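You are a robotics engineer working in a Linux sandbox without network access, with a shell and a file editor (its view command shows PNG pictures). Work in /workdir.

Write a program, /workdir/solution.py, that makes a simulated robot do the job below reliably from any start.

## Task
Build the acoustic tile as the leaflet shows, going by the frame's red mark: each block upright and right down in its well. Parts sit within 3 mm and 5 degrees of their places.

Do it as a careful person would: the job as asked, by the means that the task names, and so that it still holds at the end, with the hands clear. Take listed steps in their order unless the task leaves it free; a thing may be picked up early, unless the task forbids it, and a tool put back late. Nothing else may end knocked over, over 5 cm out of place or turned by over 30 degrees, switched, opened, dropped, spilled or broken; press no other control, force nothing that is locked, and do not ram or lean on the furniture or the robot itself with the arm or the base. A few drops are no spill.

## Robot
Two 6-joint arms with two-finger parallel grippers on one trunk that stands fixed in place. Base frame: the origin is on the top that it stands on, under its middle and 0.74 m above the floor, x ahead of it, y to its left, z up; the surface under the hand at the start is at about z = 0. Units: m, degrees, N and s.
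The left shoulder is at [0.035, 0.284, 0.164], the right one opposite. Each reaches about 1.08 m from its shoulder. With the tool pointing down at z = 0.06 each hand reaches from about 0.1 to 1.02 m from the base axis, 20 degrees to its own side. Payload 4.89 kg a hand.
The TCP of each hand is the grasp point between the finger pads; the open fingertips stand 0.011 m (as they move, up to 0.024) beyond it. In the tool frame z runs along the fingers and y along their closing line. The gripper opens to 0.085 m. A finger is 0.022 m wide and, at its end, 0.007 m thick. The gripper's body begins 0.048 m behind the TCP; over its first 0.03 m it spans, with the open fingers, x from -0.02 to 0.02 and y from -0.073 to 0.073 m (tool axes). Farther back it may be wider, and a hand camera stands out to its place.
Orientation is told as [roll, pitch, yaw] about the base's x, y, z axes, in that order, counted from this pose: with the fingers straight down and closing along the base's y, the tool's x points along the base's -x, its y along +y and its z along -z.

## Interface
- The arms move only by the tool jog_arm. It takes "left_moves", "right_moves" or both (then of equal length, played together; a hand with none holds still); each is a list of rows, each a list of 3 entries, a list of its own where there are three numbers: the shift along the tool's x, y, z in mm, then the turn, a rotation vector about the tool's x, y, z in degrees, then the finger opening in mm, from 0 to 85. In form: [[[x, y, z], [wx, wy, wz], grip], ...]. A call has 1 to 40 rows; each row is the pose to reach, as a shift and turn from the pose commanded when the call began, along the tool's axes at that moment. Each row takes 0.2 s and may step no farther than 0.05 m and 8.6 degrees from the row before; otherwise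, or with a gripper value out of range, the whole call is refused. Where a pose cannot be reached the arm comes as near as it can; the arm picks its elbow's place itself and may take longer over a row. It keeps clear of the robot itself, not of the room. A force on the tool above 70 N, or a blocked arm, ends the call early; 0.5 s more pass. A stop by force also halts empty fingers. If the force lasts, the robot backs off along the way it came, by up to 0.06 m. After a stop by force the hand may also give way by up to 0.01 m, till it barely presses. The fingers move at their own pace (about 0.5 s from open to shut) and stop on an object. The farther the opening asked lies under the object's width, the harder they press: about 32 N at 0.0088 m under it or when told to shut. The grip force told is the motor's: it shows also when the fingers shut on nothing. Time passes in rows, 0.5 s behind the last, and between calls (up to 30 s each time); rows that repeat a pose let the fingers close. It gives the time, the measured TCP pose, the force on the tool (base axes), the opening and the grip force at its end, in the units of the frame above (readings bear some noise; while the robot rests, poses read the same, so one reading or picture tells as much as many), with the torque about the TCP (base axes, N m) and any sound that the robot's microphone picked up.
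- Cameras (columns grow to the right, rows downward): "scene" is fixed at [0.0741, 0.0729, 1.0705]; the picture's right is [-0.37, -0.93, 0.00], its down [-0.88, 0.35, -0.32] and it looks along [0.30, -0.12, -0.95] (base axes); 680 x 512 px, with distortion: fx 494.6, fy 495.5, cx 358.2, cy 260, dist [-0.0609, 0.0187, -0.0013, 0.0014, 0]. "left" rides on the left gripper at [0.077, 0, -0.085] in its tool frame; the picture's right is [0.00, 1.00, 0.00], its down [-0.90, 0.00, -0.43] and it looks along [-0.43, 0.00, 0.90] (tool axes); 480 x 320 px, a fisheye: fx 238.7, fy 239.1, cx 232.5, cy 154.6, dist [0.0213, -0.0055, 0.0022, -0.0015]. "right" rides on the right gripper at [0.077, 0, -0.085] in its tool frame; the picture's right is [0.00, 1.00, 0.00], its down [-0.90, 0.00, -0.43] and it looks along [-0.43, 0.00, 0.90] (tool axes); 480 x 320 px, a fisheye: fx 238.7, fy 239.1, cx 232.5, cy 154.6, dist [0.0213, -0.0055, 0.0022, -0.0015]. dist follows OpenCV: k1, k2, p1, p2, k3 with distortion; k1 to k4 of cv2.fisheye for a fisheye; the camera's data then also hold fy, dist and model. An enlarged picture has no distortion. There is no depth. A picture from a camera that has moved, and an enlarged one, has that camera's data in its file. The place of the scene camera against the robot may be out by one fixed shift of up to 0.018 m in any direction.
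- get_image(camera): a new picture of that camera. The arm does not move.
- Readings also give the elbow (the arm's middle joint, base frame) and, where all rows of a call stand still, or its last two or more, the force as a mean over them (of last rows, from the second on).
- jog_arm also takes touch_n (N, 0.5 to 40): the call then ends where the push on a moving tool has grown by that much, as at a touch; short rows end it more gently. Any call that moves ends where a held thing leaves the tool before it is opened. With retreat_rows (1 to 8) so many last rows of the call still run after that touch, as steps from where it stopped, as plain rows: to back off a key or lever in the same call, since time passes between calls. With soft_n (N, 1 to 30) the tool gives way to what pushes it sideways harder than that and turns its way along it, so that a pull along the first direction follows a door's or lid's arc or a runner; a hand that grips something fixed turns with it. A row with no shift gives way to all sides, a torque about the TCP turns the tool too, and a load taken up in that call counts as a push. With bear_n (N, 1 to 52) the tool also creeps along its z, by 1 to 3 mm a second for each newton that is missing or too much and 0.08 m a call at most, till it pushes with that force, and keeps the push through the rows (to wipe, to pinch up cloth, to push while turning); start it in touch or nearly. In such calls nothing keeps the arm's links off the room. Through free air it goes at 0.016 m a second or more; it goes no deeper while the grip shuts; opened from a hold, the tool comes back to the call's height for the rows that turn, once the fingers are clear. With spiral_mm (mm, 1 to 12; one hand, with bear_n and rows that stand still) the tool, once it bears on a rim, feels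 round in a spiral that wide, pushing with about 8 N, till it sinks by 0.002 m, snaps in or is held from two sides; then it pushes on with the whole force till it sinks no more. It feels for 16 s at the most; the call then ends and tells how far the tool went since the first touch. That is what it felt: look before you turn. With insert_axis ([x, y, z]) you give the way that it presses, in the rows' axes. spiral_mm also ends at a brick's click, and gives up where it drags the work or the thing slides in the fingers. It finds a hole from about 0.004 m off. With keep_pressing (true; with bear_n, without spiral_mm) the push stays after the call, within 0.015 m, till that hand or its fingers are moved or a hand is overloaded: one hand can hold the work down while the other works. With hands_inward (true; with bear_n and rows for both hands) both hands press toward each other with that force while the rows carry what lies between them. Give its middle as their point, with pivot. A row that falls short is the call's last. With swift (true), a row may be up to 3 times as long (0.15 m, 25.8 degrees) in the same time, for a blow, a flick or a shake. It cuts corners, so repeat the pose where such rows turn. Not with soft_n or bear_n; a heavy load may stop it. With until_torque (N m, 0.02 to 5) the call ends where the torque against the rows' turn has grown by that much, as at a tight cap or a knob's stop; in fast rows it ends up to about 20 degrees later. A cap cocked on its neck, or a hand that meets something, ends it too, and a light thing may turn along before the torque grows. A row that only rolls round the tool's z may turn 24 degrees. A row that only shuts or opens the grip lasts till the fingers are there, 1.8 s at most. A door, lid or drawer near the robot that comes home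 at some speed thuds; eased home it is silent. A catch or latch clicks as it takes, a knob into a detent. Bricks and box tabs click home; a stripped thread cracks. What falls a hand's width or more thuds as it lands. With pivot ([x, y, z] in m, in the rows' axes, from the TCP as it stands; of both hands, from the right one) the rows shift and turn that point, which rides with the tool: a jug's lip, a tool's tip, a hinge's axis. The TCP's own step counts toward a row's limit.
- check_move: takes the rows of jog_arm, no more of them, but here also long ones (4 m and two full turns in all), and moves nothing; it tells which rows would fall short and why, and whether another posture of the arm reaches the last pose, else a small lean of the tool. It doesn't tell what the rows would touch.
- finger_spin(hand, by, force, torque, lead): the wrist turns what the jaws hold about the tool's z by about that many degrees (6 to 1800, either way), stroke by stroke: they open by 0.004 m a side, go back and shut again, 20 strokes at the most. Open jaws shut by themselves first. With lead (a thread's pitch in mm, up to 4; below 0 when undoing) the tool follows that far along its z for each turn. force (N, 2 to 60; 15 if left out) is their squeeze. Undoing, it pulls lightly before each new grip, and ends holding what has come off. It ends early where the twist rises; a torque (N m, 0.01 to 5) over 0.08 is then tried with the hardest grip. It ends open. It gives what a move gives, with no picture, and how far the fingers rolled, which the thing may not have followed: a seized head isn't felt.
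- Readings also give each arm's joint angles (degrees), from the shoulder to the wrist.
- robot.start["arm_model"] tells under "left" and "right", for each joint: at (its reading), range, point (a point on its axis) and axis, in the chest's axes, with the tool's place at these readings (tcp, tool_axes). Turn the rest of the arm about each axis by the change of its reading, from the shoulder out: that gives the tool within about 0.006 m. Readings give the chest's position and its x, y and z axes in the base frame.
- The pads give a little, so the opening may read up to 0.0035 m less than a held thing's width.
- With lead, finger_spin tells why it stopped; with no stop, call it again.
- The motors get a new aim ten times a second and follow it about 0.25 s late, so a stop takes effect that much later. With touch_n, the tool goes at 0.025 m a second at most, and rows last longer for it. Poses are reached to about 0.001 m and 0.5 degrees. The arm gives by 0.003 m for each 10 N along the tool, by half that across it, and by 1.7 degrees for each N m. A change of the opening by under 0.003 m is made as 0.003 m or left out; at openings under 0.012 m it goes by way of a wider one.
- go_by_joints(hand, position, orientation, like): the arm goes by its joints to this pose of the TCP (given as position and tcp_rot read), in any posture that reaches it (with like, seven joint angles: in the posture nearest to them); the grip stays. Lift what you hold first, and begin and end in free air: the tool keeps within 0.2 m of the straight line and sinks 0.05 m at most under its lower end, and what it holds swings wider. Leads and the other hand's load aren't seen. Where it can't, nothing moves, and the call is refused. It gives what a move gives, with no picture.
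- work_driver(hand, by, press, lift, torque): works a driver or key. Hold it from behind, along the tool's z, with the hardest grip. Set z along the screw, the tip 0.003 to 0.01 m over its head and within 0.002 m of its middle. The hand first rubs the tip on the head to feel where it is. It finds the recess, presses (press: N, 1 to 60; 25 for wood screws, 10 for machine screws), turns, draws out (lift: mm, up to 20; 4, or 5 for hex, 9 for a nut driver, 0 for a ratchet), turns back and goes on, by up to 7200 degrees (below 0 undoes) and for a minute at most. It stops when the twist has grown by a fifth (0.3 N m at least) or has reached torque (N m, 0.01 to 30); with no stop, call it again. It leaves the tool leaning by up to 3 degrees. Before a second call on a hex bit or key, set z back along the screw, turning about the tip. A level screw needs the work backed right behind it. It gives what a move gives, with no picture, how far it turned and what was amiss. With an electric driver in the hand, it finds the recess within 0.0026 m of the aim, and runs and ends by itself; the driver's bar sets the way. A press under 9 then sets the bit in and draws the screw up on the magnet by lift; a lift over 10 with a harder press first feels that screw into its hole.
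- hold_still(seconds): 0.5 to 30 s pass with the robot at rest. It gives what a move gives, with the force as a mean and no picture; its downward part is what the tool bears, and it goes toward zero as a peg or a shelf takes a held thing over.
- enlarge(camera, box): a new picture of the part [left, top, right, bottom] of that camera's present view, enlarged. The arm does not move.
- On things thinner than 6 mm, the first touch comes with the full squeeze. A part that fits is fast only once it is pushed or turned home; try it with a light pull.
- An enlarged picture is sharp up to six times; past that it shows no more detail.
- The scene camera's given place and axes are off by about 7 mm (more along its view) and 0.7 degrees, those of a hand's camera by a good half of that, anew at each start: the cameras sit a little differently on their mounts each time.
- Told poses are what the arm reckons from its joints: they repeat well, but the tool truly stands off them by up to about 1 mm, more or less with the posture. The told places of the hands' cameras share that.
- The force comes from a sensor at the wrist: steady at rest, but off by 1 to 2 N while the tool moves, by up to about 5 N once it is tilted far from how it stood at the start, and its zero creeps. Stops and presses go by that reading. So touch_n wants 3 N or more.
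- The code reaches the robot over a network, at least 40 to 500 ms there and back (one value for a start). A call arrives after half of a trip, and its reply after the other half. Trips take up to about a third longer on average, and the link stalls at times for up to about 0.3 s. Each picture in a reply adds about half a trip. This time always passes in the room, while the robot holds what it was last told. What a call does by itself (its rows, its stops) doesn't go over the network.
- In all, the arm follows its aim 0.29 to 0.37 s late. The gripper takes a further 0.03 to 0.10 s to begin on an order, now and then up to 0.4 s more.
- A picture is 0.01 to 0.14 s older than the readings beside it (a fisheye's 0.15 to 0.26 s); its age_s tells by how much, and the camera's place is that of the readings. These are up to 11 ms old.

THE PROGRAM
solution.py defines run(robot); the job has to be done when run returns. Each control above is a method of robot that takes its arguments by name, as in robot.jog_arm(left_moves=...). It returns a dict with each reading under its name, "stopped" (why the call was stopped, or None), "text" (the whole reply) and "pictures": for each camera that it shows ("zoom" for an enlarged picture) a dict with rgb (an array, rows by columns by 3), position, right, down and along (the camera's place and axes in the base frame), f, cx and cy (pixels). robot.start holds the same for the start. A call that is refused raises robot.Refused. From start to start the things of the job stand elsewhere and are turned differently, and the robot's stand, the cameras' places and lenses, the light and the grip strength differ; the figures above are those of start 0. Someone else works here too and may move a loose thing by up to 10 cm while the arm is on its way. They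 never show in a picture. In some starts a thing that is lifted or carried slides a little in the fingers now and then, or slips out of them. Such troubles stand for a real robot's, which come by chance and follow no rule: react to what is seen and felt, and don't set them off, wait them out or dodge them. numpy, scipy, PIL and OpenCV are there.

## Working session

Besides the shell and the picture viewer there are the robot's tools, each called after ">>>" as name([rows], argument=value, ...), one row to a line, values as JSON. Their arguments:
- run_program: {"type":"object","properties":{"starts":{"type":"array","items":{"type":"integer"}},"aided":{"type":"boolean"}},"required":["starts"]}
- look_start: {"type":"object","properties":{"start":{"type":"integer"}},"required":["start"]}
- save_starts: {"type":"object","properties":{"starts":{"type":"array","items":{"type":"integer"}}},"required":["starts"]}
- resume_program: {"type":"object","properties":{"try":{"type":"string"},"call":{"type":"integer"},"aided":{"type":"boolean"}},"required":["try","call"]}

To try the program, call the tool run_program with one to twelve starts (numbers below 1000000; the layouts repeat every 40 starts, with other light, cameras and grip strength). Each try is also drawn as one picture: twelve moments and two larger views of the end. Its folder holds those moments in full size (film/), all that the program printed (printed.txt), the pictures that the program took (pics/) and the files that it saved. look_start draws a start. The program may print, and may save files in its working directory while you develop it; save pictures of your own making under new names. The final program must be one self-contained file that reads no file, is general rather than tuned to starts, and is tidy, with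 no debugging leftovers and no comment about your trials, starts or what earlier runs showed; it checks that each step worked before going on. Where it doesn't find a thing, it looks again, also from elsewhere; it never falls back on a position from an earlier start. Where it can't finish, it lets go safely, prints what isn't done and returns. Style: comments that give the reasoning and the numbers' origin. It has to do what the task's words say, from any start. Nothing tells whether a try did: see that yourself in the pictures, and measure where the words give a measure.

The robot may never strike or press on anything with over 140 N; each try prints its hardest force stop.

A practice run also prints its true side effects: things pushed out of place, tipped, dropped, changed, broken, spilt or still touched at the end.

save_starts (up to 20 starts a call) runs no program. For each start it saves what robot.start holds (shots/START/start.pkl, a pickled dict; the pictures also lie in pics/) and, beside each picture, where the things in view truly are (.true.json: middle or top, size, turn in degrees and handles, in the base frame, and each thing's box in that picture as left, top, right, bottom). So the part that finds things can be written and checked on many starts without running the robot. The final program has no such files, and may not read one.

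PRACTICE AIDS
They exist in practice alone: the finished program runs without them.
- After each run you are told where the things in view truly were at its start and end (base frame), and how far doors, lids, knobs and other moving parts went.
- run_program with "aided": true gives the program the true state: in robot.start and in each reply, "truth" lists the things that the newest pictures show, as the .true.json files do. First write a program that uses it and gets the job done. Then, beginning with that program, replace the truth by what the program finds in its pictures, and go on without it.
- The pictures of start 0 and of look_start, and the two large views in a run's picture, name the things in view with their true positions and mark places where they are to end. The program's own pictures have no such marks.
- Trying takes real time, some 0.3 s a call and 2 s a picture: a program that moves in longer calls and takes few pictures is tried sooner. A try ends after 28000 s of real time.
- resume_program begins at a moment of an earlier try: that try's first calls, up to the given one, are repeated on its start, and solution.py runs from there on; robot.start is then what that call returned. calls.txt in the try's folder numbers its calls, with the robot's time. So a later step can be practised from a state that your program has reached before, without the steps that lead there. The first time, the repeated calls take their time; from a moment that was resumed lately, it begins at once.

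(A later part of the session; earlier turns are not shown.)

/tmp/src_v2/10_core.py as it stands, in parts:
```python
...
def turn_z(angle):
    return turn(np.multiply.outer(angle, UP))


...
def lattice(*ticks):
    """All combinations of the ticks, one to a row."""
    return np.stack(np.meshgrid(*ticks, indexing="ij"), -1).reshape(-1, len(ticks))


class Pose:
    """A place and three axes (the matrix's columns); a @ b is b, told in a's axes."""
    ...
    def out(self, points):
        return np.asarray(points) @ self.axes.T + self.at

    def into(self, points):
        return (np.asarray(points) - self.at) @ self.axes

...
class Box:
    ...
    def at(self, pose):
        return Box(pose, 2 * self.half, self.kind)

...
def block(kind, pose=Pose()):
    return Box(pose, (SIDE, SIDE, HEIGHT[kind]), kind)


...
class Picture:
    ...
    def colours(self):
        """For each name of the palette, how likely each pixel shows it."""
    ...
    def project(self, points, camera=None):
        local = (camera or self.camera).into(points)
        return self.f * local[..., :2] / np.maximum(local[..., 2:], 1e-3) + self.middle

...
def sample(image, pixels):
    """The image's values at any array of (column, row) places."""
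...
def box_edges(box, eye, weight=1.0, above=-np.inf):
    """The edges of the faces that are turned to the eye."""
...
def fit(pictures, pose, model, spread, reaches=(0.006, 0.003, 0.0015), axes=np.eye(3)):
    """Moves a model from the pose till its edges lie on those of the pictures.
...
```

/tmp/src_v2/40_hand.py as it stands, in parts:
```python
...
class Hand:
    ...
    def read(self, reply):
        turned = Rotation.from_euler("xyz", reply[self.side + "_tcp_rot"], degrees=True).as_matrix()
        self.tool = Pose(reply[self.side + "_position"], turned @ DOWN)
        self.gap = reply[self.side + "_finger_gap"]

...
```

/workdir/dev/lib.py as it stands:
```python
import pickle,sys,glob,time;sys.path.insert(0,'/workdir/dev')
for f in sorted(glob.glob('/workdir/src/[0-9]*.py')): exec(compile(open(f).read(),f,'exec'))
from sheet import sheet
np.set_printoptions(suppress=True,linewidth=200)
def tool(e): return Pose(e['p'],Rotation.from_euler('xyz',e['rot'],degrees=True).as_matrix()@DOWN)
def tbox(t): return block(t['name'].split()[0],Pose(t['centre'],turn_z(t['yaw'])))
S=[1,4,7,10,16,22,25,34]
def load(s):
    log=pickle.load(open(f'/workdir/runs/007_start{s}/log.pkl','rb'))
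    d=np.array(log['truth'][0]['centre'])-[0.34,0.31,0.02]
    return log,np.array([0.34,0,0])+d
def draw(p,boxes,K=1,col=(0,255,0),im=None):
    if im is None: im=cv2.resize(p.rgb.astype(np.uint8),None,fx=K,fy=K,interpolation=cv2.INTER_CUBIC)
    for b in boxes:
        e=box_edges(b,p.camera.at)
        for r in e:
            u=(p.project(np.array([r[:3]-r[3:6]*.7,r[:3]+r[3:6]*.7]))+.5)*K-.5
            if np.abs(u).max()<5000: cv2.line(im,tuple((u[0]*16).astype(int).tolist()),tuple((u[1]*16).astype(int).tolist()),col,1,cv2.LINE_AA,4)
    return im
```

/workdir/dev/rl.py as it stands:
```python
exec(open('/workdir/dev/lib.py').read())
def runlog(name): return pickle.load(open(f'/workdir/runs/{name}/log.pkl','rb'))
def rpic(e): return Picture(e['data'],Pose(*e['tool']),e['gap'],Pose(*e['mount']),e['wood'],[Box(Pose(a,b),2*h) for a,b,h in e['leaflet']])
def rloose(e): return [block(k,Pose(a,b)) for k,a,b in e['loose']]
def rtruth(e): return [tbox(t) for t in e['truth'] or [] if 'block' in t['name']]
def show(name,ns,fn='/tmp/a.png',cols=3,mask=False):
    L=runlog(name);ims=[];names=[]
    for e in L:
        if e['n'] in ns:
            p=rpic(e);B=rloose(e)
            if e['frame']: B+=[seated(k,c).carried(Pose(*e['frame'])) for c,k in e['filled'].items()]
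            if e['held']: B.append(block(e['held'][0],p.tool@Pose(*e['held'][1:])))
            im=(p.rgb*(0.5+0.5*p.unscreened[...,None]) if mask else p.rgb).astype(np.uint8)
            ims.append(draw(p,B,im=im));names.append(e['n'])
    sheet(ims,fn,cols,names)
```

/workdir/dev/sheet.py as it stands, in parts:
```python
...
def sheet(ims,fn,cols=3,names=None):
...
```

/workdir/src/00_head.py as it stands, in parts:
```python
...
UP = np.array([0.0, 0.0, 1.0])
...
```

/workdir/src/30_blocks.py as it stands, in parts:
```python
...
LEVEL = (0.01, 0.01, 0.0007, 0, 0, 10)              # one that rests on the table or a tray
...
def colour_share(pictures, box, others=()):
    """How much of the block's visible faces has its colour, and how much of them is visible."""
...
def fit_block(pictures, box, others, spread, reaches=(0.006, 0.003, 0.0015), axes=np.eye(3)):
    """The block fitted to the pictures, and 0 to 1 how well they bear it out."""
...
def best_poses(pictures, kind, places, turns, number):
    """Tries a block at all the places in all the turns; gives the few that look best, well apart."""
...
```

View /tmp/a.png

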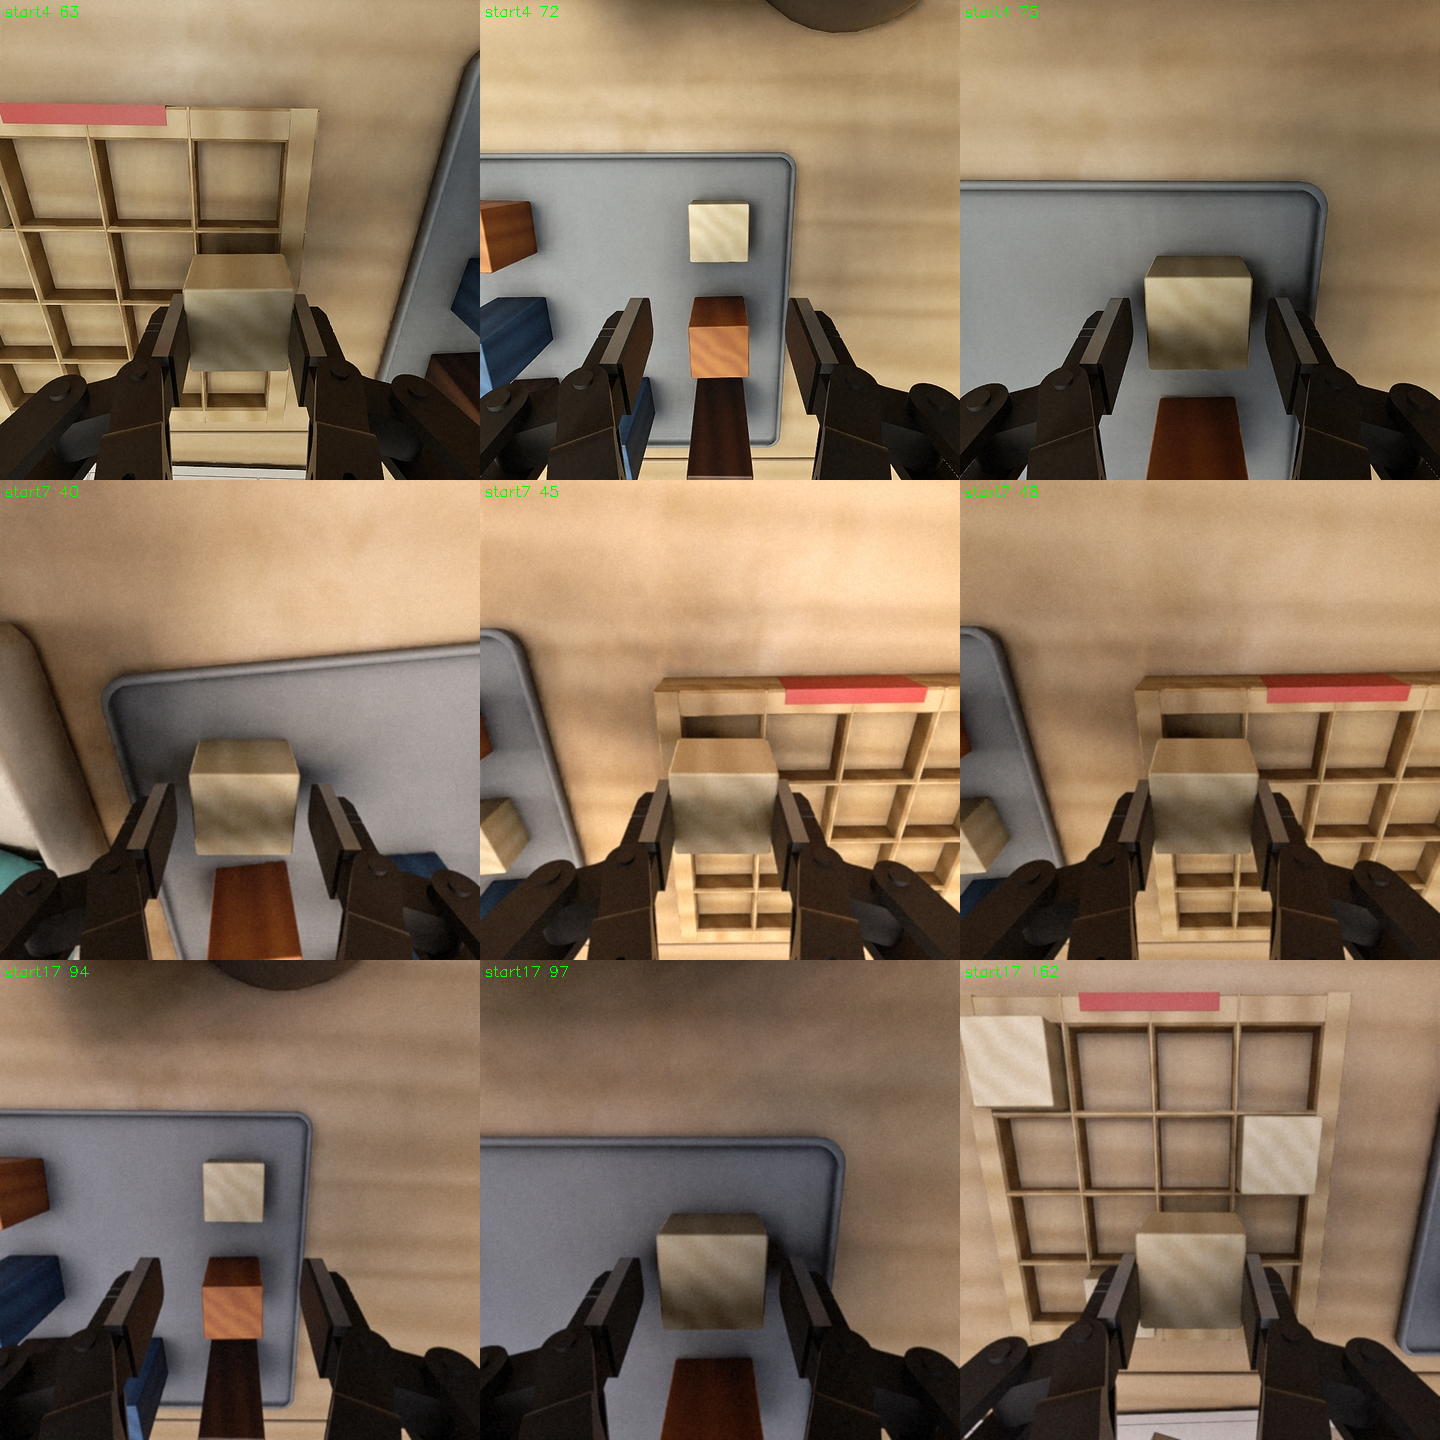

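```bash
cd /workdir && cat > /tmp/s.py <<'E'
exec(open('/workdir/dev/rl.py').read())
for name,ns in (('013_start4',(63,75)),('013_start7',(40,45,48)),('013_start17',(97,162))):
    L=runlog(name)
    for n in ns:
        e=min(L,key=lambda e:abs(e['n']-n)); p=rpic(e)
        b=min([b for b in rtruth(e) if b.kind=='cream'],key=lambda b:np.linalg.norm(b.pose.at-p.tool.at))
        if e['held']: b=block(e['held'][0],p.tool@Pose(*e['held'][1:]))
        shape=block(b.kind)
        pose,share,seen=fit([p],b.pose,lambda pose,p:(box_edges(shape,pose.into(p.camera.at)),[]),LEVEL)
        bb=b.at(pose)
        eye=bb.pose.into(p.camera.at)
        faces=[lattice(*[[np.sign(eye[k])] if i==k else np.linspace(-0.7,0.7,4) for i in range(3)]) for k in range(3) if abs(eye[k])-bb.half[k]>0.12*np.linalg.norm(eye)]
        pts=bb.pose.out(np.reshape(faces,(-1,3))*bb.half); px=p.project(pts)
        print(name,n,f'share {share:.2f} seen {seen}',np.round(colour_share([p],bb),2),{k:round(float(sample(v,px).mean()),2) for k,v in p.colours.items()})
        log=np.log(sample(p.smooth,px)+6)-np.log(p.wood+6); grey=p.smooth.mean(2)+6
        t=np.c_[log[:,0]-log[:,1],log[:,1]-log[:,2],np.log((sample(p.smooth,px).mean(1)+6)/np.percentile(grey,75))]
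        print(np.round(t.reshape(-1,4,3).mean(1),2).tolist())
E
python3 /tmp/s.py; python3 dev/odd.py 013_start34 013_start10 013_start12 013_start13 013_start14 013_start15 013_start16 013_start22 013_start25
```

```text
013_start4 63 share 1.00 seen 19 [0.22 1.  ] {'cream': 0.22, 'orange': 0.0, 'blue': 0.0, 'brown': 0.0, 'pale': 0.0, 'other': 0.78}
[[0.07999999821186066, 0.10000000149011612, -0.33000001311302185], [0.10000000149011612, 0.10999999940395355, -0.3799999952316284], [0.09000000357627869, 0.10000000149011612, -0.41999998688697815], [0.07000000029802322, 0.05999999865889549, -0.3499999940395355], [-0.03999999910593033, -0.07999999821186066, -0.25], [-0.029999999329447746, -0.029999999329447746, -0.5799999833106995], [-0.009999999776482582, -0.0, -0.6800000071525574], [-0.029999999329447746, -0.05000000074505806, -0.4399999976158142]]
013_start4 75 share 1.00 seen 19 [0.11 1.  ] {'cream': 0.11, 'orange': 0.0, 'blue': 0.0, 'brown': 0.01, 'pale': 0.0, 'other': 0.88}
[[0.009999999776482582, 0.009999999776482582, -0.8199999928474426], [0.009999999776482582, 0.019999999552965164, -0.7900000214576721], [0.0, -0.009999999776482582, -0.7099999785423279], [0.019999999552965164, 0.029999999329447746, -0.7900000214576721], [-0.009999999776482582, 0.0, -0.3499999940395355], [-0.0, 0.019999999552965164, -0.3400000035762787], [0.0, 0.0, -0.3199999928474426], [-0.019999999552965164, -0.029999999329447746, -0.2800000011920929]]
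013_start7 40 share 1.00 seen 19 [0.25 1.  ] {'cream': 0.25, 'orange': 0.0, 'blue': 0.0, 'brown': 0.0, 'pale': 0.0, 'other': 0.74}
[[-0.009999999776482582, -0.03999999910593033, -0.49000000953674316], [0.009999999776482582, 0.0, -0.5799999833106995], [-0.009999999776482582, -0.009999999776482582, -0.5899999737739563], [0.009999999776482582, 0.05999999865889549, -0.7200000286102295], [-0.029999999329447746, -0.07000000029802322, -0.27000001072883606], [-0.019999999552965164, -0.05999999865889549, -0.33000001311302185], [-0.019999999552965164, -0.05000000074505806, -0.36000001430511475], [-0.019999999552965164, -0.05999999865889549, -0.4000000059604645]]
013_start7 45 share 0.95 seen 19 [0.21 1.  ] {'cream': 0.21, 'orange': 0.01, 'blue': 0.0, 'brown': 0.0, 'pale': 0.01, 'other': 0.77}
[[0.10000000149011612, 0.11999999731779099, -0.4099999964237213], [0.07999999821186066, 0.05999999865889549, -0.3400000035762787], [0.09000000357627869, 0.07000000029802322, -0.36000001430511475], [0.07999999821186066, 0.03999999910593033, -0.2800000011920929], [-0.05000000074505806, -0.10000000149011612, -0.1899999976158142], [-0.019999999552965164, -0.03999999910593033, -0.6000000238418579], [-0.009999999776482582, -0.009999999776482582, -0.7300000190734863], [-0.019999999552965164, -0.05999999865889549, -0.4399999976158142]]
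013_start7 48 share 1.00 seen 19 [0.18 1.  ] {'cream': 0.18, 'orange': 0.0, 'blue': 0.0, 'brown': 0.0, 'pale': 0.01, 'other': 0.81}
[[0.09000000357627869, 0.10999999940395355, -0.38999998569488525], [0.07000000029802322, 0.05999999865889549, -0.33000001311302185], [0.07999999821186066, 0.07999999821186066, -0.3400000035762787], [0.05999999865889549, 0.05999999865889549, -0.2800000011920929], [-0.05000000074505806, -0.10000000149011612, -0.18000000715255737], [-0.019999999552965164, -0.03999999910593033, -0.6299999952316284], [0.0, 0.009999999776482582, -0.75], [-0.029999999329447746, -0.05000000074505806, -0.41999998688697815]]
013_start17 97 share 1.00 seen 19 [0.17 1.  ] {'cream': 0.17, 'orange': 0.0, 'blue': 0.0, 'brown': 0.0, 'pale': 0.0, 'other': 0.82}
[[-0.009999999776482582, 0.019999999552965164, -0.8299999833106995], [0.0, 0.029999999329447746, -0.7900000214576721], [-0.009999999776482582, -0.019999999552965164, -0.6700000166893005], [0.0, 0.03999999910593033, -0.7599999904632568], [-0.029999999329447746, -0.0, -0.3100000023841858], [-0.0, 0.019999999552965164, -0.30000001192092896], [-0.019999999552965164, 0.019999999552965164, -0.27000001072883606], [-0.029999999329447746, -0.009999999776482582, -0.23000000417232513]]
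013_start17 162 share 1.00 seen 19 [0.21 1.  ] {'cream': 0.21, 'orange': 0.0, 'blue': 0.0, 'brown': 0.0, 'pale': 0.0, 'other': 0.79}
[[0.07000000029802322, 0.11999999731779099, -0.3799999952316284], [0.03999999910593033, 0.07000000029802322, -0.3199999928474426], [0.03999999910593033, 0.09000000357627869, -0.36000001430511475], [0.05000000074505806, 0.09000000357627869, -0.3700000047683716], [-0.05000000074505806, -0.03999999910593033, -0.0], [-0.03999999910593033, -0.029999999329447746, -0.10999999940395355], [-0.029999999329447746, -0.019999999552965164, -0.3799999952316284], [-0.029999999329447746, -0.019999999552965164, -0.5699999928474426]]
== 013_start10
[  74.9 #45]   held moved [0.1, -0.2, -0.1] turn 0.1 merit 0.68 in tool [0.1, -0.2, 25.7] ERR[1.4, -0.4, -1.4] truetilt 0
[ 134.2 #80]   PICK FAILED 0.0559
[ 134.2 #80] SEARCH ['cream'] [0.26334061 0.38930611 0.01875708]
[ 136.7 #83]   discover 1 0.4s ['cream@[263.5, 389.8, 18.0] tilt0.0 yaw-0 ERR[0.5, -0.2, -2.0] truetilt 0'] []
== 013_start12
[  70.7 #45]   held moved [-0.3, 0.7, 3.5] turn 0.6 merit 0.89 in tool [-0.1, 0.7, 29.8] ERR[-1.0, 0.6, -1.0] truetilt 1
[ 131.1 #81]   held moved [-0.2, -0.4, 0.4] turn 0.1 merit 0.67 in tool [0.7, -0.4, 26.2] ERR[0.3, -0.4, -1.5] truetilt 0
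[ 499.7 #322]   held moved [0.5, -0.6, 6.0] turn 0.3 merit 1.00 in tool [0.2, -0.6, 45.9] ERR[0.3, -0.4, -1.1] truetilt 0
== 013_start13
== 013_start14
[ 163.2 #89]   held moved [0.2, -0.2, 1.2] turn 0.1 merit 0.95 in tool [0.6, -0.2, 27.0] ERR[0.2, 0.1, -2.8] truetilt 0
== 013_start15
== 013_start16
[ 228.9 #117]   held moved [-1.0, 0.4, 22.1] turn 7.1 merit 1.00 in tool [-0.8, 0.4, 41.3] ERR[1.5, 0.2, -1.1] truetilt 8
[ 471.1 #249]   held moved [-0.1, 0.5, 6.0] turn 0.3 merit 1.00 in tool [-0.2, 0.5, 46.8] ERR[1.0, -0.0, -1.5] truetilt 1
== 013_start22
== 013_start25
[  88.2 #45]   held moved [-0.1, 0.4, 0.5] turn 0.2 merit 0.71 in tool [-0.6, 0.4, 24.9] ERR[0.6, 0.0, -1.6] truetilt 0
[ 168.7 #83]   held moved [-0.1, 0.5, 0.2] turn 0.8 merit 1.00 in tool [-1.0, 0.5, 28.7] ERR[0.1, 0.2, -2.6] truetilt 0
[ 224.2 #110] check: right hand would fall short: row 9 (row 9: the arm would meet the robot's body; short by 0.021 m and 0.0 degrees; another posture of the arm reaches the last pose)
[ 308.9 #150] check: right hand would fall short: row 9 (row 9: the arm would meet the robot's body; short by 0.011 m and 0.0 degrees; another posture of the arm reaches the last pose)
== 013_start34
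[  53.0 #34] survey 15 missing ['cream'] cr bl or br br or bl cr or br cr bl bl cr br or clutter 1
[  53.0 #34] SEARCH ['cream'] None
[  58.5 #37]   discover 1 0.3s [] []
[  63.0 #40]   discover 2 1.0s [] []
[  63.0 #41] check: right hand would fall short: row 13 (row 13: joint 6 at its end (1 is at the shoulder); short by 0.002 m and 54.0 degrees; another posture of the arm reaches the last pos
[  68.4 #44]   discover 1 0.3s [] []
[  72.9 #47]   discover 2 0.9s [] []
[  72.9 #48] check: right hand would fall short: row 13 (row 13: joint 6 at its end (1 is at the shoulder); short by 0.002 m and 45.0 degrees; another posture of the arm reaches the last pos
[  78.2 #51]   discover 1 0.2s [] []
[  82.5 #54]   discover 2 2.1s [] []
[  82.5 #55] check: right hand would fall short: row 13 (row 13: joint 6 at its end (1 is at the shoulder); short by 0.002 m and 71.0 degrees; another posture of the arm reaches the last pos
[  89.0 #58]   discover 1 0.2s [] []
[  93.4 #61]   discover 2 3.8s [] []
[ 104.3 #65]   discover 3 4.6s [] []
[ 113.2 #68]   discover 1 0.4s [] []
[ 117.8 #71]   discover 2 2.6s [] []
[ 127.6 #75]   discover 3 2.8s [] []
[ 138.6 #79]   discover 1 0.5s ['cream@[290.7, 259.9, 17.9] tilt0.0 yaw95 ERR[0.7, -0.1, -2.1] truetilt 0'] []
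[ 214.0 #123]   PICK FAILED 0.0492
[ 214.0 #123] SEARCH ['cream'] [ 0.29042594 -0.28322536  0.01883641]
[ 216.0 #126]   discover 1 0.3s ['cream@[290.2, -283.1, 18.1] tilt0.0 yaw6 ERR[-0.8, -0.1, -1.9] truetilt 0'] []
[ 227.4 #133]   PICK FAILED 0.0492
[ 227.4 #133] SEARCH ['cream'] [ 0.29050712 -0.28328353  0.01839445]
[ 229.4 #136]   discover 1 0.5s ['cream@[290.4, -283.1, 18.1] tilt0.0 yaw6 ERR[-0.6, -0.1, -1.9] truetilt 0'] []
[ 245.5 #147]   held None
[ 248.3 #150]   held None
[ 251.1 #153]   held None
[ 255.2 #156]   held None
[ 265.6 #164]   let go; None filled 2 loose 14
[ 280.7 #175]   held moved [-0.9, -0.8, 0.7] turn 0.2 merit 0.63 in tool [-0.1, -0.8, 25.3] ERR[-1.5, -0.7, -1.6] truetilt 0
[ 346.5 #218] check: right hand would fall short: row 7 (row 7: the arm would meet the robot's body; short by 0.015 m and 0.0 degrees; another posture of the arm reaches the last pose)
[ 409.0 #255] check: right hand would fall short: row 9 (row 9: the arm would meet the robot's body; short by 0.014 m and 0.0 degrees; another posture of the arm reaches the last pose)
[ 568.4 #360]   held moved [1.4, -0.2, 24.8] turn 0.2 merit 1.00 in tool [1.8, -0.2, 64.5] ERR[0.2, -0.8, -0.2] truetilt 0
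[ 594.4 #377]   held moved [-0.7, -0.1, 22.3] turn 0.1 merit 1.00 in tool [-0.4, -0.1, 61.2] ERR[-0.1, -0.5, -0.6] truetilt 0
```

```bash
cd /workdir && cat > /tmp/s.py <<'E'
exec(open('/workdir/dev/rl.py').read())
ims=[];names=[]
for name in ('013_start7','013_start34'):
    L=runlog(name); after=[e for e in L if e['n']>34][0]
    B=rloose(after)
    for n in (21,34):
        e=min(L,key=lambda e:abs(e['n']-n)); p=rpic(e)
        ims.append(draw(p,B,K=1.5)); names.append(f"{name[4:]} {e['n']}")
    for b in B:
        T=sum([rtruth(e) for e in L[:10]],[]); d=min(np.linalg.norm(t.pose.at-b.pose.at) for t in T if t.kind==b.kind)
        if d>0.006: print(name,b.kind,b.pose.at,d)
sheet(ims,'/tmp/a.png',2,names)
E
python3 /tmp/s.py
```

```text
013_start7 blue [0.10927995 0.15225189 0.03748605] 0.29126011276387537
```

View /tmp/a.png

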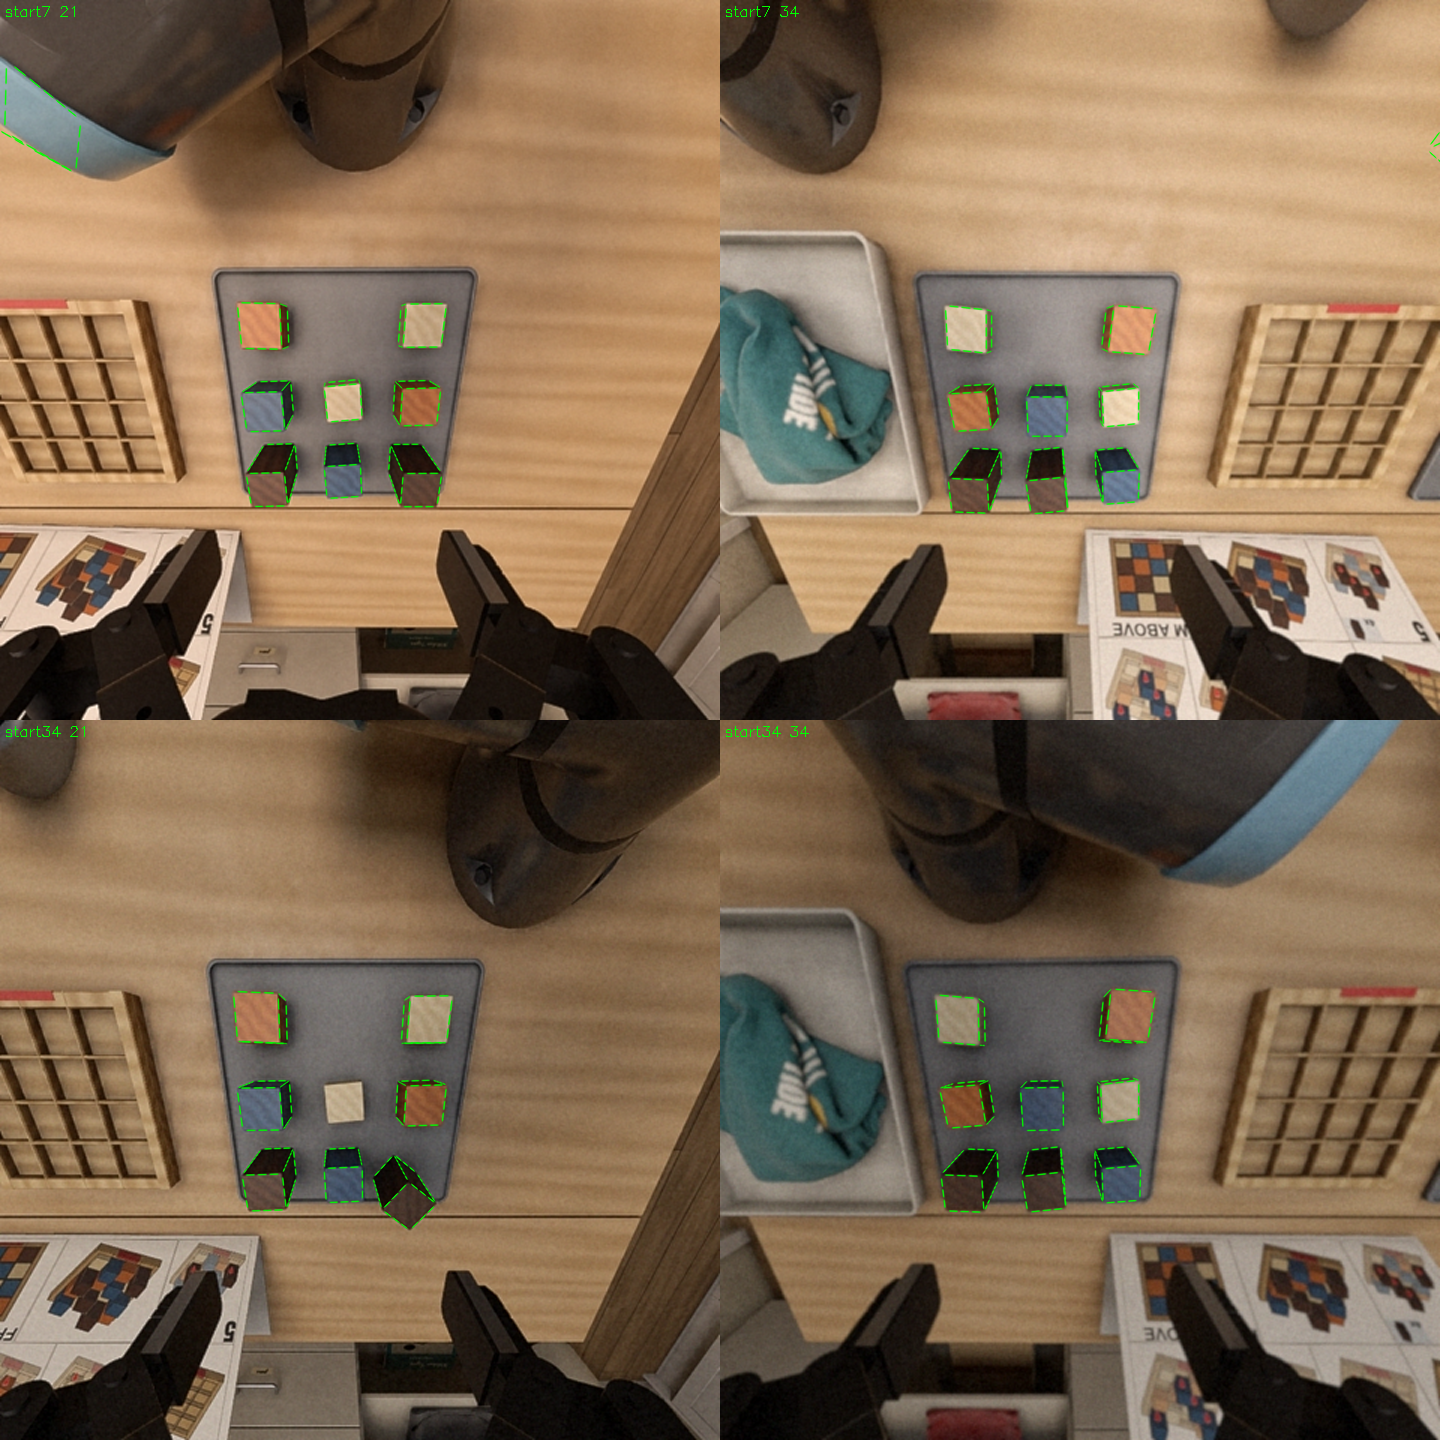

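```bash
cd /workdir && cat > /tmp/s.py <<'E'
exec(open('/workdir/dev/rl.py').read())
def tones(p,px):
    log=np.log(sample(p.smooth,px)+6)-np.log(p.wood+6); grey=p.smooth.mean(2)+6
    return np.c_[log[:,0]-log[:,1],log[:,1]-log[:,2],np.log((sample(p.smooth,px).mean(1)+6)/np.percentile(grey,75))].astype(float)
L=runlog('013_start34'); e=[e for e in L if e['n']==21][0]; p=rpic(e)
b=min(rtruth(e),key=lambda b:np.linalg.norm(b.pose.at-(0.29,0.26,0.02)))
print(fit_block([p],b,[],LEVEL)[1],colour_share([p],b), tones(p,p.project(b.pose.at+0.015*UP)[None]).round(2))
shape=block('cream');print(fit([p],b.pose,lambda pose,p:(box_edges(shape,pose.into(p.camera.at)),[]),LEVEL)[1:])
for g in best_poses([p],'cream',np.c_[lattice(np.arange(0.07,0.57,0.004),np.arange(0,0.5,0.004)),np.full(125*125,0.0175)],turn_z(np.arange(0,90,10)),24): print(g.pose.at.round(3),round(fit_block([p],g,[],LEVEL)[1],2),end='; ')
print()
# ring tones
import os
for d in sorted(glob.glob('/workdir/runs/01[23]_*')):
    L=runlog(os.path.basename(d))
    for e in L:
        if e['n'] in (21,34):
            p=rpic(e); m=(p.colours['blue']+p.colours['pale']>0.5); m[130:]=0
            m&=(p.smooth[...,2]>p.smooth[...,0]*0.95)
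            m=cv2.erode(m.astype(np.uint8),np.ones((5,5)))
            px=np.argwhere(m)[:,::-1]
            if len(px)>300: t=tones(p,px); print(os.path.basename(d),e['n'],len(px),np.percentile(t,[15,50,85],axis=0).round(2).tolist(),sample(p.colours['blue'],px).mean().round(2))
E
python3 /tmp/s.py; cat dev/pal2.py | head -50
```

```text
0.6910363435745239 (np.float32(0.24170174), 1.0) [[-0.16 -0.19  0.28]]
(np.float64(1.0), 15)
[0.214 0.34  0.018] 1.0; [0.31  0.016 0.018] 0.79; [0.266 0.016 0.018] 0.67; [0.214 0.34  0.018] 1.0; [0.226 0.02  0.018] 0.75; [0.354 0.02  0.018] 0.67; [0.226 0.016 0.018] 0.46; [0.31  0.028 0.018] 0.6; [0.266 0.028 0.018] 0.55; [0.226 0.    0.018] 0.58; [0.266 0.004 0.018] 0.71; [0.354 0.016 0.018] 0.71; [0.31  0.028 0.018] 0.71; [0.418 0.212 0.018] 0.35; [0.226 0.028 0.018] 0.46; [0.27  0.016 0.018] 0.67; [0.214 0.356 0.018] 0.5; [0.422 0.292 0.018] 0.3; [0.31  0.016 0.018] 0.83; [0.182 0.008 0.018] 0.25; [0.346 0.032 0.018] 0.5; [0.206 0.032 0.018] 0.59; [0.374 0.032 0.018] 0.6; [0.406 0.016 0.018] 0.42; 
012_start11 34 2637 [[-0.41, -0.42, -0.29], [-0.4, -0.41, -0.11], [-0.38, -0.4, 0.01]] 1.0
012_start5 34 2368 [[-0.39, -0.39, -0.23], [-0.37, -0.38, -0.1], [-0.36, -0.38, -0.01]] 0.99
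013_start12 21 307 [[-0.38, -0.38, -1.83], [-0.35, -0.36, -0.38], [-0.14, -0.31, -0.34]] 0.96
013_start25 34 3503 [[-0.37, -0.37, -0.12], [-0.36, -0.37, 0.04], [-0.35, -0.36, 0.09]] 0.98
013_start34 34 4335 [[-0.43, -0.41, -0.16], [-0.41, -0.4, 0.05], [-0.39, -0.39, 0.13]] 1.0
013_start4 34 2004 [[-0.36, -0.37, -0.13], [-0.35, -0.37, -0.02], [-0.33, -0.36, 0.03]] 0.93
013_start7 21 2249 [[-0.38, -0.4, -0.16], [-0.36, -0.39, 0.01], [-0.35, -0.38, 0.07]] 0.99
exec(open('/workdir/dev/pal.py').read().split("for key,k in")[0])
exec("def ratio"+open('/workdir/dev/pal.py').read().split("def ratio")[1].split("if __name__")[0])
P0={"cream":[(-0.09,-0.12,0.2),(-0.09,-0.13,-0.2),(-0.05,-0.04,-0.35)],
 "orange":[(0.16,-0.04,-0.1),(0.28,0.17,-0.3),(0.45,0.33,-1.05)],
 "blue":[(-0.35,-0.49,-0.25),(-0.43,-0.56,-1.1),(-0.26,-0.43,-1.25),(-0.11,-0.29,-1.4)],
 "brown":[(0.02,-0.2,-0.5),(0.14,-0.09,-0.92),(0.13,-0.12,-1.8),(0.27,0.04,-1.6),(0.45,0.1,-1.9)],
 "pale":PALETTE["pale"],
 "other":[(0.02,-0.01,-0.15),(-0.015,-0.08,0.0),(0.05,0.05,-0.6),(0.17,0.25,-1.1),(-0.16,-0.29,-0.1),(-0.19,-0.33,-0.5),(-0.06,-0.18,-2.2),(-0.06,-0.18,-1.0),(0.45,-0.22,-0.3)]}
keys=list(P0);lab=np.concatenate([[i]*len(P0[k]) for i,k in enumerate(keys)]);X0=np.concatenate([P0[k] for k in keys])*W
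rng=np.random.default_rng(0)
sets=[(keys.index(k),(t[rng.choice(len(t),1200)]*W+rng.normal(0,0.012,(1200,3))),w) for (k,f),t in G.items() for w in [{('cream','side'):0,('other','bg'):2,('other','floor'):0.7,('cream','top'):1.6}.get((k,f),1)] if w]
def loss(x):
    C=x.reshape(-1,3);tot=0;g=np.zeros_like(C)
    for i,t,w in sets:
        diff=t[:,None]-C;d=(diff**2).sum(2)
        idx=np.stack([np.flatnonzero(lab==j)[d[:,lab==j].argmin(1)] for j in range(len(keys))],1);a=np.take_along_axis(d,idx,1)
        l=np.exp((a.min(1,keepdims=True)-a)/0.004);p=l/l.sum(1,keepdims=True);q=p[:,i]
        tot+=-w*np.log(q+0.1).mean()
        da=w*(q/(q+0.1))[:,None]*(np.eye(len(keys))[i]-p)/0.004/len(t)
        np.add.at(g,idx,da[...,None]*-2*np.take_along_axis(diff,idx[...,None],1))
    reg=np.where(lab==4,500,12)[:,None]
    return tot+(reg*(C-X0)**2).sum(),(g+2*reg*(C-X0)).ravel()
r=minimize(loss,X0.ravel(),jac=True,method='L-BFGS-B');C=(r.x.reshape(-1,3)/W)
P={k:[(round(a,2),round(b,2),round(round(c*20)/20,2)) for a,b,c in C[lab==i].tolist()] for i,k in enumerate(keys)}
for k in P: print(k,P[k])
report(P0,classify);print();report(P,classify)
```

```bash
cd /workdir && cat dev/pal.py | head -40; cat dev/tones2.py | head -40; cat dev/t9.py; cat dev/t19.py; cat dev/t20.py; nproc
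```

```text
exec(open('/workdir/dev/tones2.py').read().split("if __name__")[0])
from scipy.cluster.vq import kmeans2
from scipy.optimize import minimize
names=['011_start1']+[d.split('/')[-1] for a in sys.argv[1:] for d in sorted(glob.glob(f'/workdir/runs/{a}*'))]
D=[d for n in names for d in collect(n)]
# well floors
fn='/tmp/floors.pkl'
if os.path.exists(fn): FL=pickle.load(open(fn,'rb'))
else:
    FL=[]
    for n in names:
        for e in runlog(n)[8:60:2]:
            p=rpic(e);T=tones(p);B=[b.grown(0.004) for b in rtruth(e)];F=Pose(*e['frame'])
            g=F.out([well_middle(c)+FLOOR*UP for c in CELLS]);FL+=list(sample(T,p.project(g[p.sees(g,B)])))
    pickle.dump(FL,open(fn,'wb'))
G={(k,f):np.array([d[2] for d in D if d[0]==k and d[1]==f]) for k in list(HEIGHT)+['other'] for f in ('top','side','bg')}
G={k:v for k,v in G.items() if len(v)};G['other','floor']=np.array(FL)
W=np.array([1,1,1/7])
for key,k in ((('cream','top'),4),(('orange','top'),3),(('orange','side'),2),(('blue','top'),2),(('blue','side'),4),(('brown','top'),3),(('brown','side'),4),(('other','bg'),8),(('other','floor'),3)):
    c,l=kmeans2(G[key]*W,k,minit='++',seed=1,iter=30);print(key,[(tuple((x/W).round(2).tolist()),int((l==i).sum())) for i,x in enumerate(c)])
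def ratio(t,pal,s=0.004):
    apart=np.array([np.min([(t[:,0]-a)**2+(t[:,1]-b)**2+((t[:,2]-c)/7)**2 for a,b,c in sh],0) for sh in pal.values()])
    return dict(zip(pal,np.exp((apart.min(0)-apart)/s)))
def report(pal,f):
    for key,t in G.items(): c=f(t,pal);print('  ',key,{n:round(float(v.mean()),2) for n,v in c.items() if v.mean()>0.015})
if __name__=='__main__': report(PALETTE,classify)
exec(open('/workdir/dev/rl.py').read())
import os
def tones(p):
    lg=np.log(cv2.GaussianBlur(p.rgb,(0,0),1.2)+6)-np.log(p.wood+6);g=p.smooth.mean(2)+6
    return np.dstack([lg[...,0]-lg[...,1],lg[...,1]-lg[...,2],np.log(g/np.percentile(g,75))])
def collect(name,step=1,upto=2000):
    fn=f'/workdir/runs/{name}/tones.pkl'
    if os.path.exists(fn): return pickle.load(open(fn,'rb'))
    out=[];rng=np.random.default_rng(0)
    for e in runlog(name)[::step]:
        if not e['truth'] or e['n']<31 or e['n']>upto or not e['frame']: continue
        p=rpic(e);T=tones(p);tr=[t for t in e['truth'] if 'block' in t['name']]
        if any(t['tilt']>4 for t in tr): continue
        B=rtruth(e)
        for b in B:
            if np.linalg.norm((b.pose.at-p.tool.at)[:2])>0.2: continue
            o=[x.grown(0.003) for x in B if x is not b];eye=b.pose.into(p.camera.at)
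            for k in range(3):
                if abs(eye[k])-b.half[k]<0.12*np.linalg.norm(eye): continue
                g=b.pose.out(lattice(*[[np.sign(eye[k])] if i==k else np.linspace(-.6,.6,4) for i in range(3)])*b.half)
                g=g[p.sees(g,o+[Box(Pose(*e['frame'])@Pose(RIM/2*UP),(FRAME,FRAME,RIM+.004))])]
                if len(g)<6: continue
                out.append((b.kind,'top' if k==2 else 'side',np.median(sample(T,p.project(g)),0),e['n']))
        px=rng.uniform((5,5),np.array(p.rgb.shape[1::-1])-5,(40,2));g=p.on_plane(px,0.003)
        g=g[p.sees(g,[x.grown(0.008) for x in B]+[s.grown(0.006) for s in p.screens])&(np.abs(g[:,0]-0.35)<0.17)&(np.abs(g[:,1])<0.5)]
        for t in sample(T,p.project(g)): out.append(('other','bg',t,e['n']))
    pickle.dump(out,open(fn,'wb'));return out
def classify(t,pal=None):
    pal=pal or PALETTE
    apart=np.array([np.min([(t[:,0]-a)**2+(t[:,1]-b)**2+((t[:,2]-c)/7)**2 for a,b,c in sh],0) for sh in pal.values()])
    l=np.exp((apart.min(0)-apart)/0.004);return dict(zip(pal,l/l.sum(0)))
if __name__=='__main__':
    D=[d for n in sys.argv[1:] for d in collect(n)]
    col={'cream':(200,200,0),'orange':(255,128,0),'blue':(0,0,255),'brown':(120,40,40),'other':(120,200,120),'pale':(0,200,200)}
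    ims=[]
    for ax,rng_ in (((0,1),((-.6,.7),(-.8,.5))),((0,2),((-.6,.7),(-2.8,.6))),((1,2),((-.8,.5),(-2.8,.6)))):
        im=np.full((640,640,3),255,np.uint8)
        P=lambda t:(int((t[ax[0]]-rng_[0][0])/(rng_[0][1]-rng_[0][0])*640),int(640-(t[ax[1]]-rng_[1][0])/(rng_[1][1]-rng_[1][0])*640))
        for v in np.arange(-2.8,.8,.1):
            t=[v,v,v];x,y=P(t);c=(150,150,150) if abs(v)<1e-6 else (235,235,235)
exec(open('/workdir/dev/lib.py').read())
M,rows=pickle.load(open('dev/mounts.pkl','rb'))
def pic(log,s,n):
    side='right' if n[0]=='r' else 'left';e=log[n]
    return Picture(e['pic'],tool(e),0.058 if 'hover' in n else 0.085,Pose(*M[s,side]),M[s,side,'w'])
for s in S:
    log,c=load(s)
    pl=find_plan(pic(log,s,'leaf'))
    print(s,'plan',pl and ' '.join(''.join(pl[0][i,j][:2] for j in range(4)) for i in range(4)),pl and pl[1].round().tolist())
    for n in ('left_survey','right_survey','left_tray','right_tray','right_hover','mid'):
        p=pic(log,s,n);t=time.time()
        F=find_blocks([p],HEIGHT,p.tool.at,0.25,[Box(Pose(c+FLOOR/2*UP),(FRAME,FRAME,FLOOR))]);dt=time.time()-t
        T=[tbox(t) for t in log[n]['truth'] if 'block' in t['name']]
        errs=[];false=[]
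        for f in F:
            d=[np.linalg.norm(f.pose.at-b.pose.at) if b.kind==f.kind else 1 for b in T];k=np.argmin(d)
            if d[k]>0.006: false.append((f.kind,f.pose.at.round(3),round(fit_block([p],f,[],(.001,.001,0,0,0,1))[1],2)))
            else: errs.append((d[k]*1000,abs((heading(f.pose.axes[:,0])-heading(T[k].pose.axes[:,0])+45)%90-45),fit_block([p],f,[o for o in F if o is not f],(.001,.001,0,0,0,1))[1]))
        errs=np.array(errs)
        miss=[(b.kind,(b.pose.at-c).round(2)[:2].tolist()) for b in T if np.abs(b.pose.at-p.tool.at)[:2].max()<0.24 and p.sees(b.corners()[1::2],[o for o in T if o is not b]).all() and not any(np.linalg.norm(f.pose.at-b.pose.at)<0.006 for f in F)]
        print('   ',n,len(errs),errs.max(0).round(1)[:2],errs[:,2].min().round(2),'FALSE' if false else '',false,'MISS' if miss else '',miss,round(dt,1))
exec(open('/workdir/dev/pairs.py').read())
rows=[]
for name,e,box,H,after in pairs('012'):
    if box.pose.tilt>0.1 or box.pose.at[2]-box.half[2]>0.008: continue
    p=rpic(e);others=[b for b in rloose(e) if np.linalg.norm(b.pose.at-box.pose.at)>1e-6]
    lv,m0=fit_block([p],box,others,(0.004,0.004,0.0003,0,0,3))
    held=lv.carried(p.tool.inverse());held.pose.at[1]=0
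    h=H[0];q=rpic(h);exp=held.carried(q.tool);t=tr(h,exp)
    tight,mt=fit_block([q],exp,[],(0.0001,0.002,0.0001,0.3,0.05,0.3),(0.003,0.0015),axes=q.tool.axes)
    free,mf=fit_block([q],exp,[],IN_HAND,axes=q.tool.axes)
    mid,mm=fit_block([q],exp,[],(0.0004,0.002,0.002,0.3,0.7,0.3),axes=q.tool.axes)
    sw=lambda b:Rotation.from_matrix(b.pose.axes@exp.pose.axes.T).as_rotvec(degrees=True)@q.tool.axes[:,1]
    d=lambda b:((b.pose.at-exp.pose.at)@q.tool.axes*1000)[[0,2]].round(1)
    rows.append((name,h['n'],box.kind,round(p.tool.tilt),'exp-true',((exp.pose.at-t['centre'])*1000).round(1),f'm {mt:.2f} {mm:.2f} {mf:.2f}','mid',d(mid),round(sw(mid),1),'free',d(free),round(sw(free),1),((lv.pose.at-box.pose.at)*1000).round(1)))
pickle.dump(rows,open('/tmp/rows.pkl','wb'))
for r in rows:
    if r[2]=='cream' or abs(r[5][2])>2 or abs(r[12])>1 or abs(r[11][1])>1.5: print(*r)
for k in HEIGHT:
    R=[r for r in rows if r[2]==k and abs(r[5][2])<2.3]
    print(k,len(R),'exp',np.mean([r[5] for r in R],0).round(2),np.std([r[5] for r in R],0).round(2),'mid',np.mean([np.r_[r[8],r[9]] for r in R],0).round(2),np.std([np.r_[r[8],r[9]] for r in R],0).round(2),'free',np.mean([np.r_[r[11],r[12]] for r in R],0).round(2),np.std([np.r_[r[11],r[12]] for r in R],0).round(2))
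exec(open('/workdir/dev/pairs.py').read())
PAT=dict(zip(CELLS,[{'cr':'cream','bl':'blue','or':'orange','br':'brown'}[k] for k in 'cr bl or br br or bl cr or br cr bl bl cr br or'.split()]))
R=[];N=[]
SP=(0.001,0.001,0.0004,0,0,1)
for name,e,box,H,a in pairs(sys.argv[1]):
    if a is None: continue
    p=rpic(a);F=Pose(*a['frame']);others=rloose(a)+[Box(F@Pose(RIM/2*UP),(FRAME,FRAME,RIM))]+[seated(k,c).carried(F) for c,k in a['filled'].items()]
    T=[t for t in a['truth'] if t['name'].startswith(box.kind) and np.abs(F.into(t['centre'])[:2]).max()<0.09 and not any(np.linalg.norm(o.pose.at-t['centre'])<0.01 for o in others)]
    if not T: continue
    t=T[0];cell=min(CELLS,key=lambda c:np.linalg.norm(F.out(well_middle(c))[:2]-t['centre'][:2]))
    s=seated(box.kind,cell).carried(F)
    f,m=fit_block([p],s,others,SP,(0.003,0.0015))
    col,vis=colour_share([p],f,others)
    r=(name[4:],a['n'],box.kind,round(m,2),'col',round(float(col),2),((f.pose.at-s.pose.at)*1000).round(1),round(angle_between(f.pose.axes,s.pose.axes),1),'true',((t['centre']-s.pose.at)*1000).round(1),t['tilt']);R.append(r)
    if m<0.75 or np.abs(r[6]).max()>1.5 or t['tilt']>2: print(*r)
    for c in CELLS:
        if c!=cell and c not in a['filled']:
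            for k in HEIGHT:
                s2=seated(k,c).carried(F);f2,m2=fit_block([p],s2,others+[s],SP,(0.003,0.0015));N.append(m2)
                if m2>0.62 and np.linalg.norm(f2.pose.at-s2.pose.at)<0.002 and np.linalg.norm((p.camera.at-s2.pose.at)[:2])>0.2*p.camera.at[2]: print('   empty',name,a['n'],c,k,round(m2,2),((f2.pose.at-s2.pose.at)*1000).round(1))
print(len(R),np.percentile([r[3] for r in R],[0,2,10,50]).round(2),np.std([r[6] for r in R],0),len(N),np.percentile(N,[90,99,100]).round(2))
2
```

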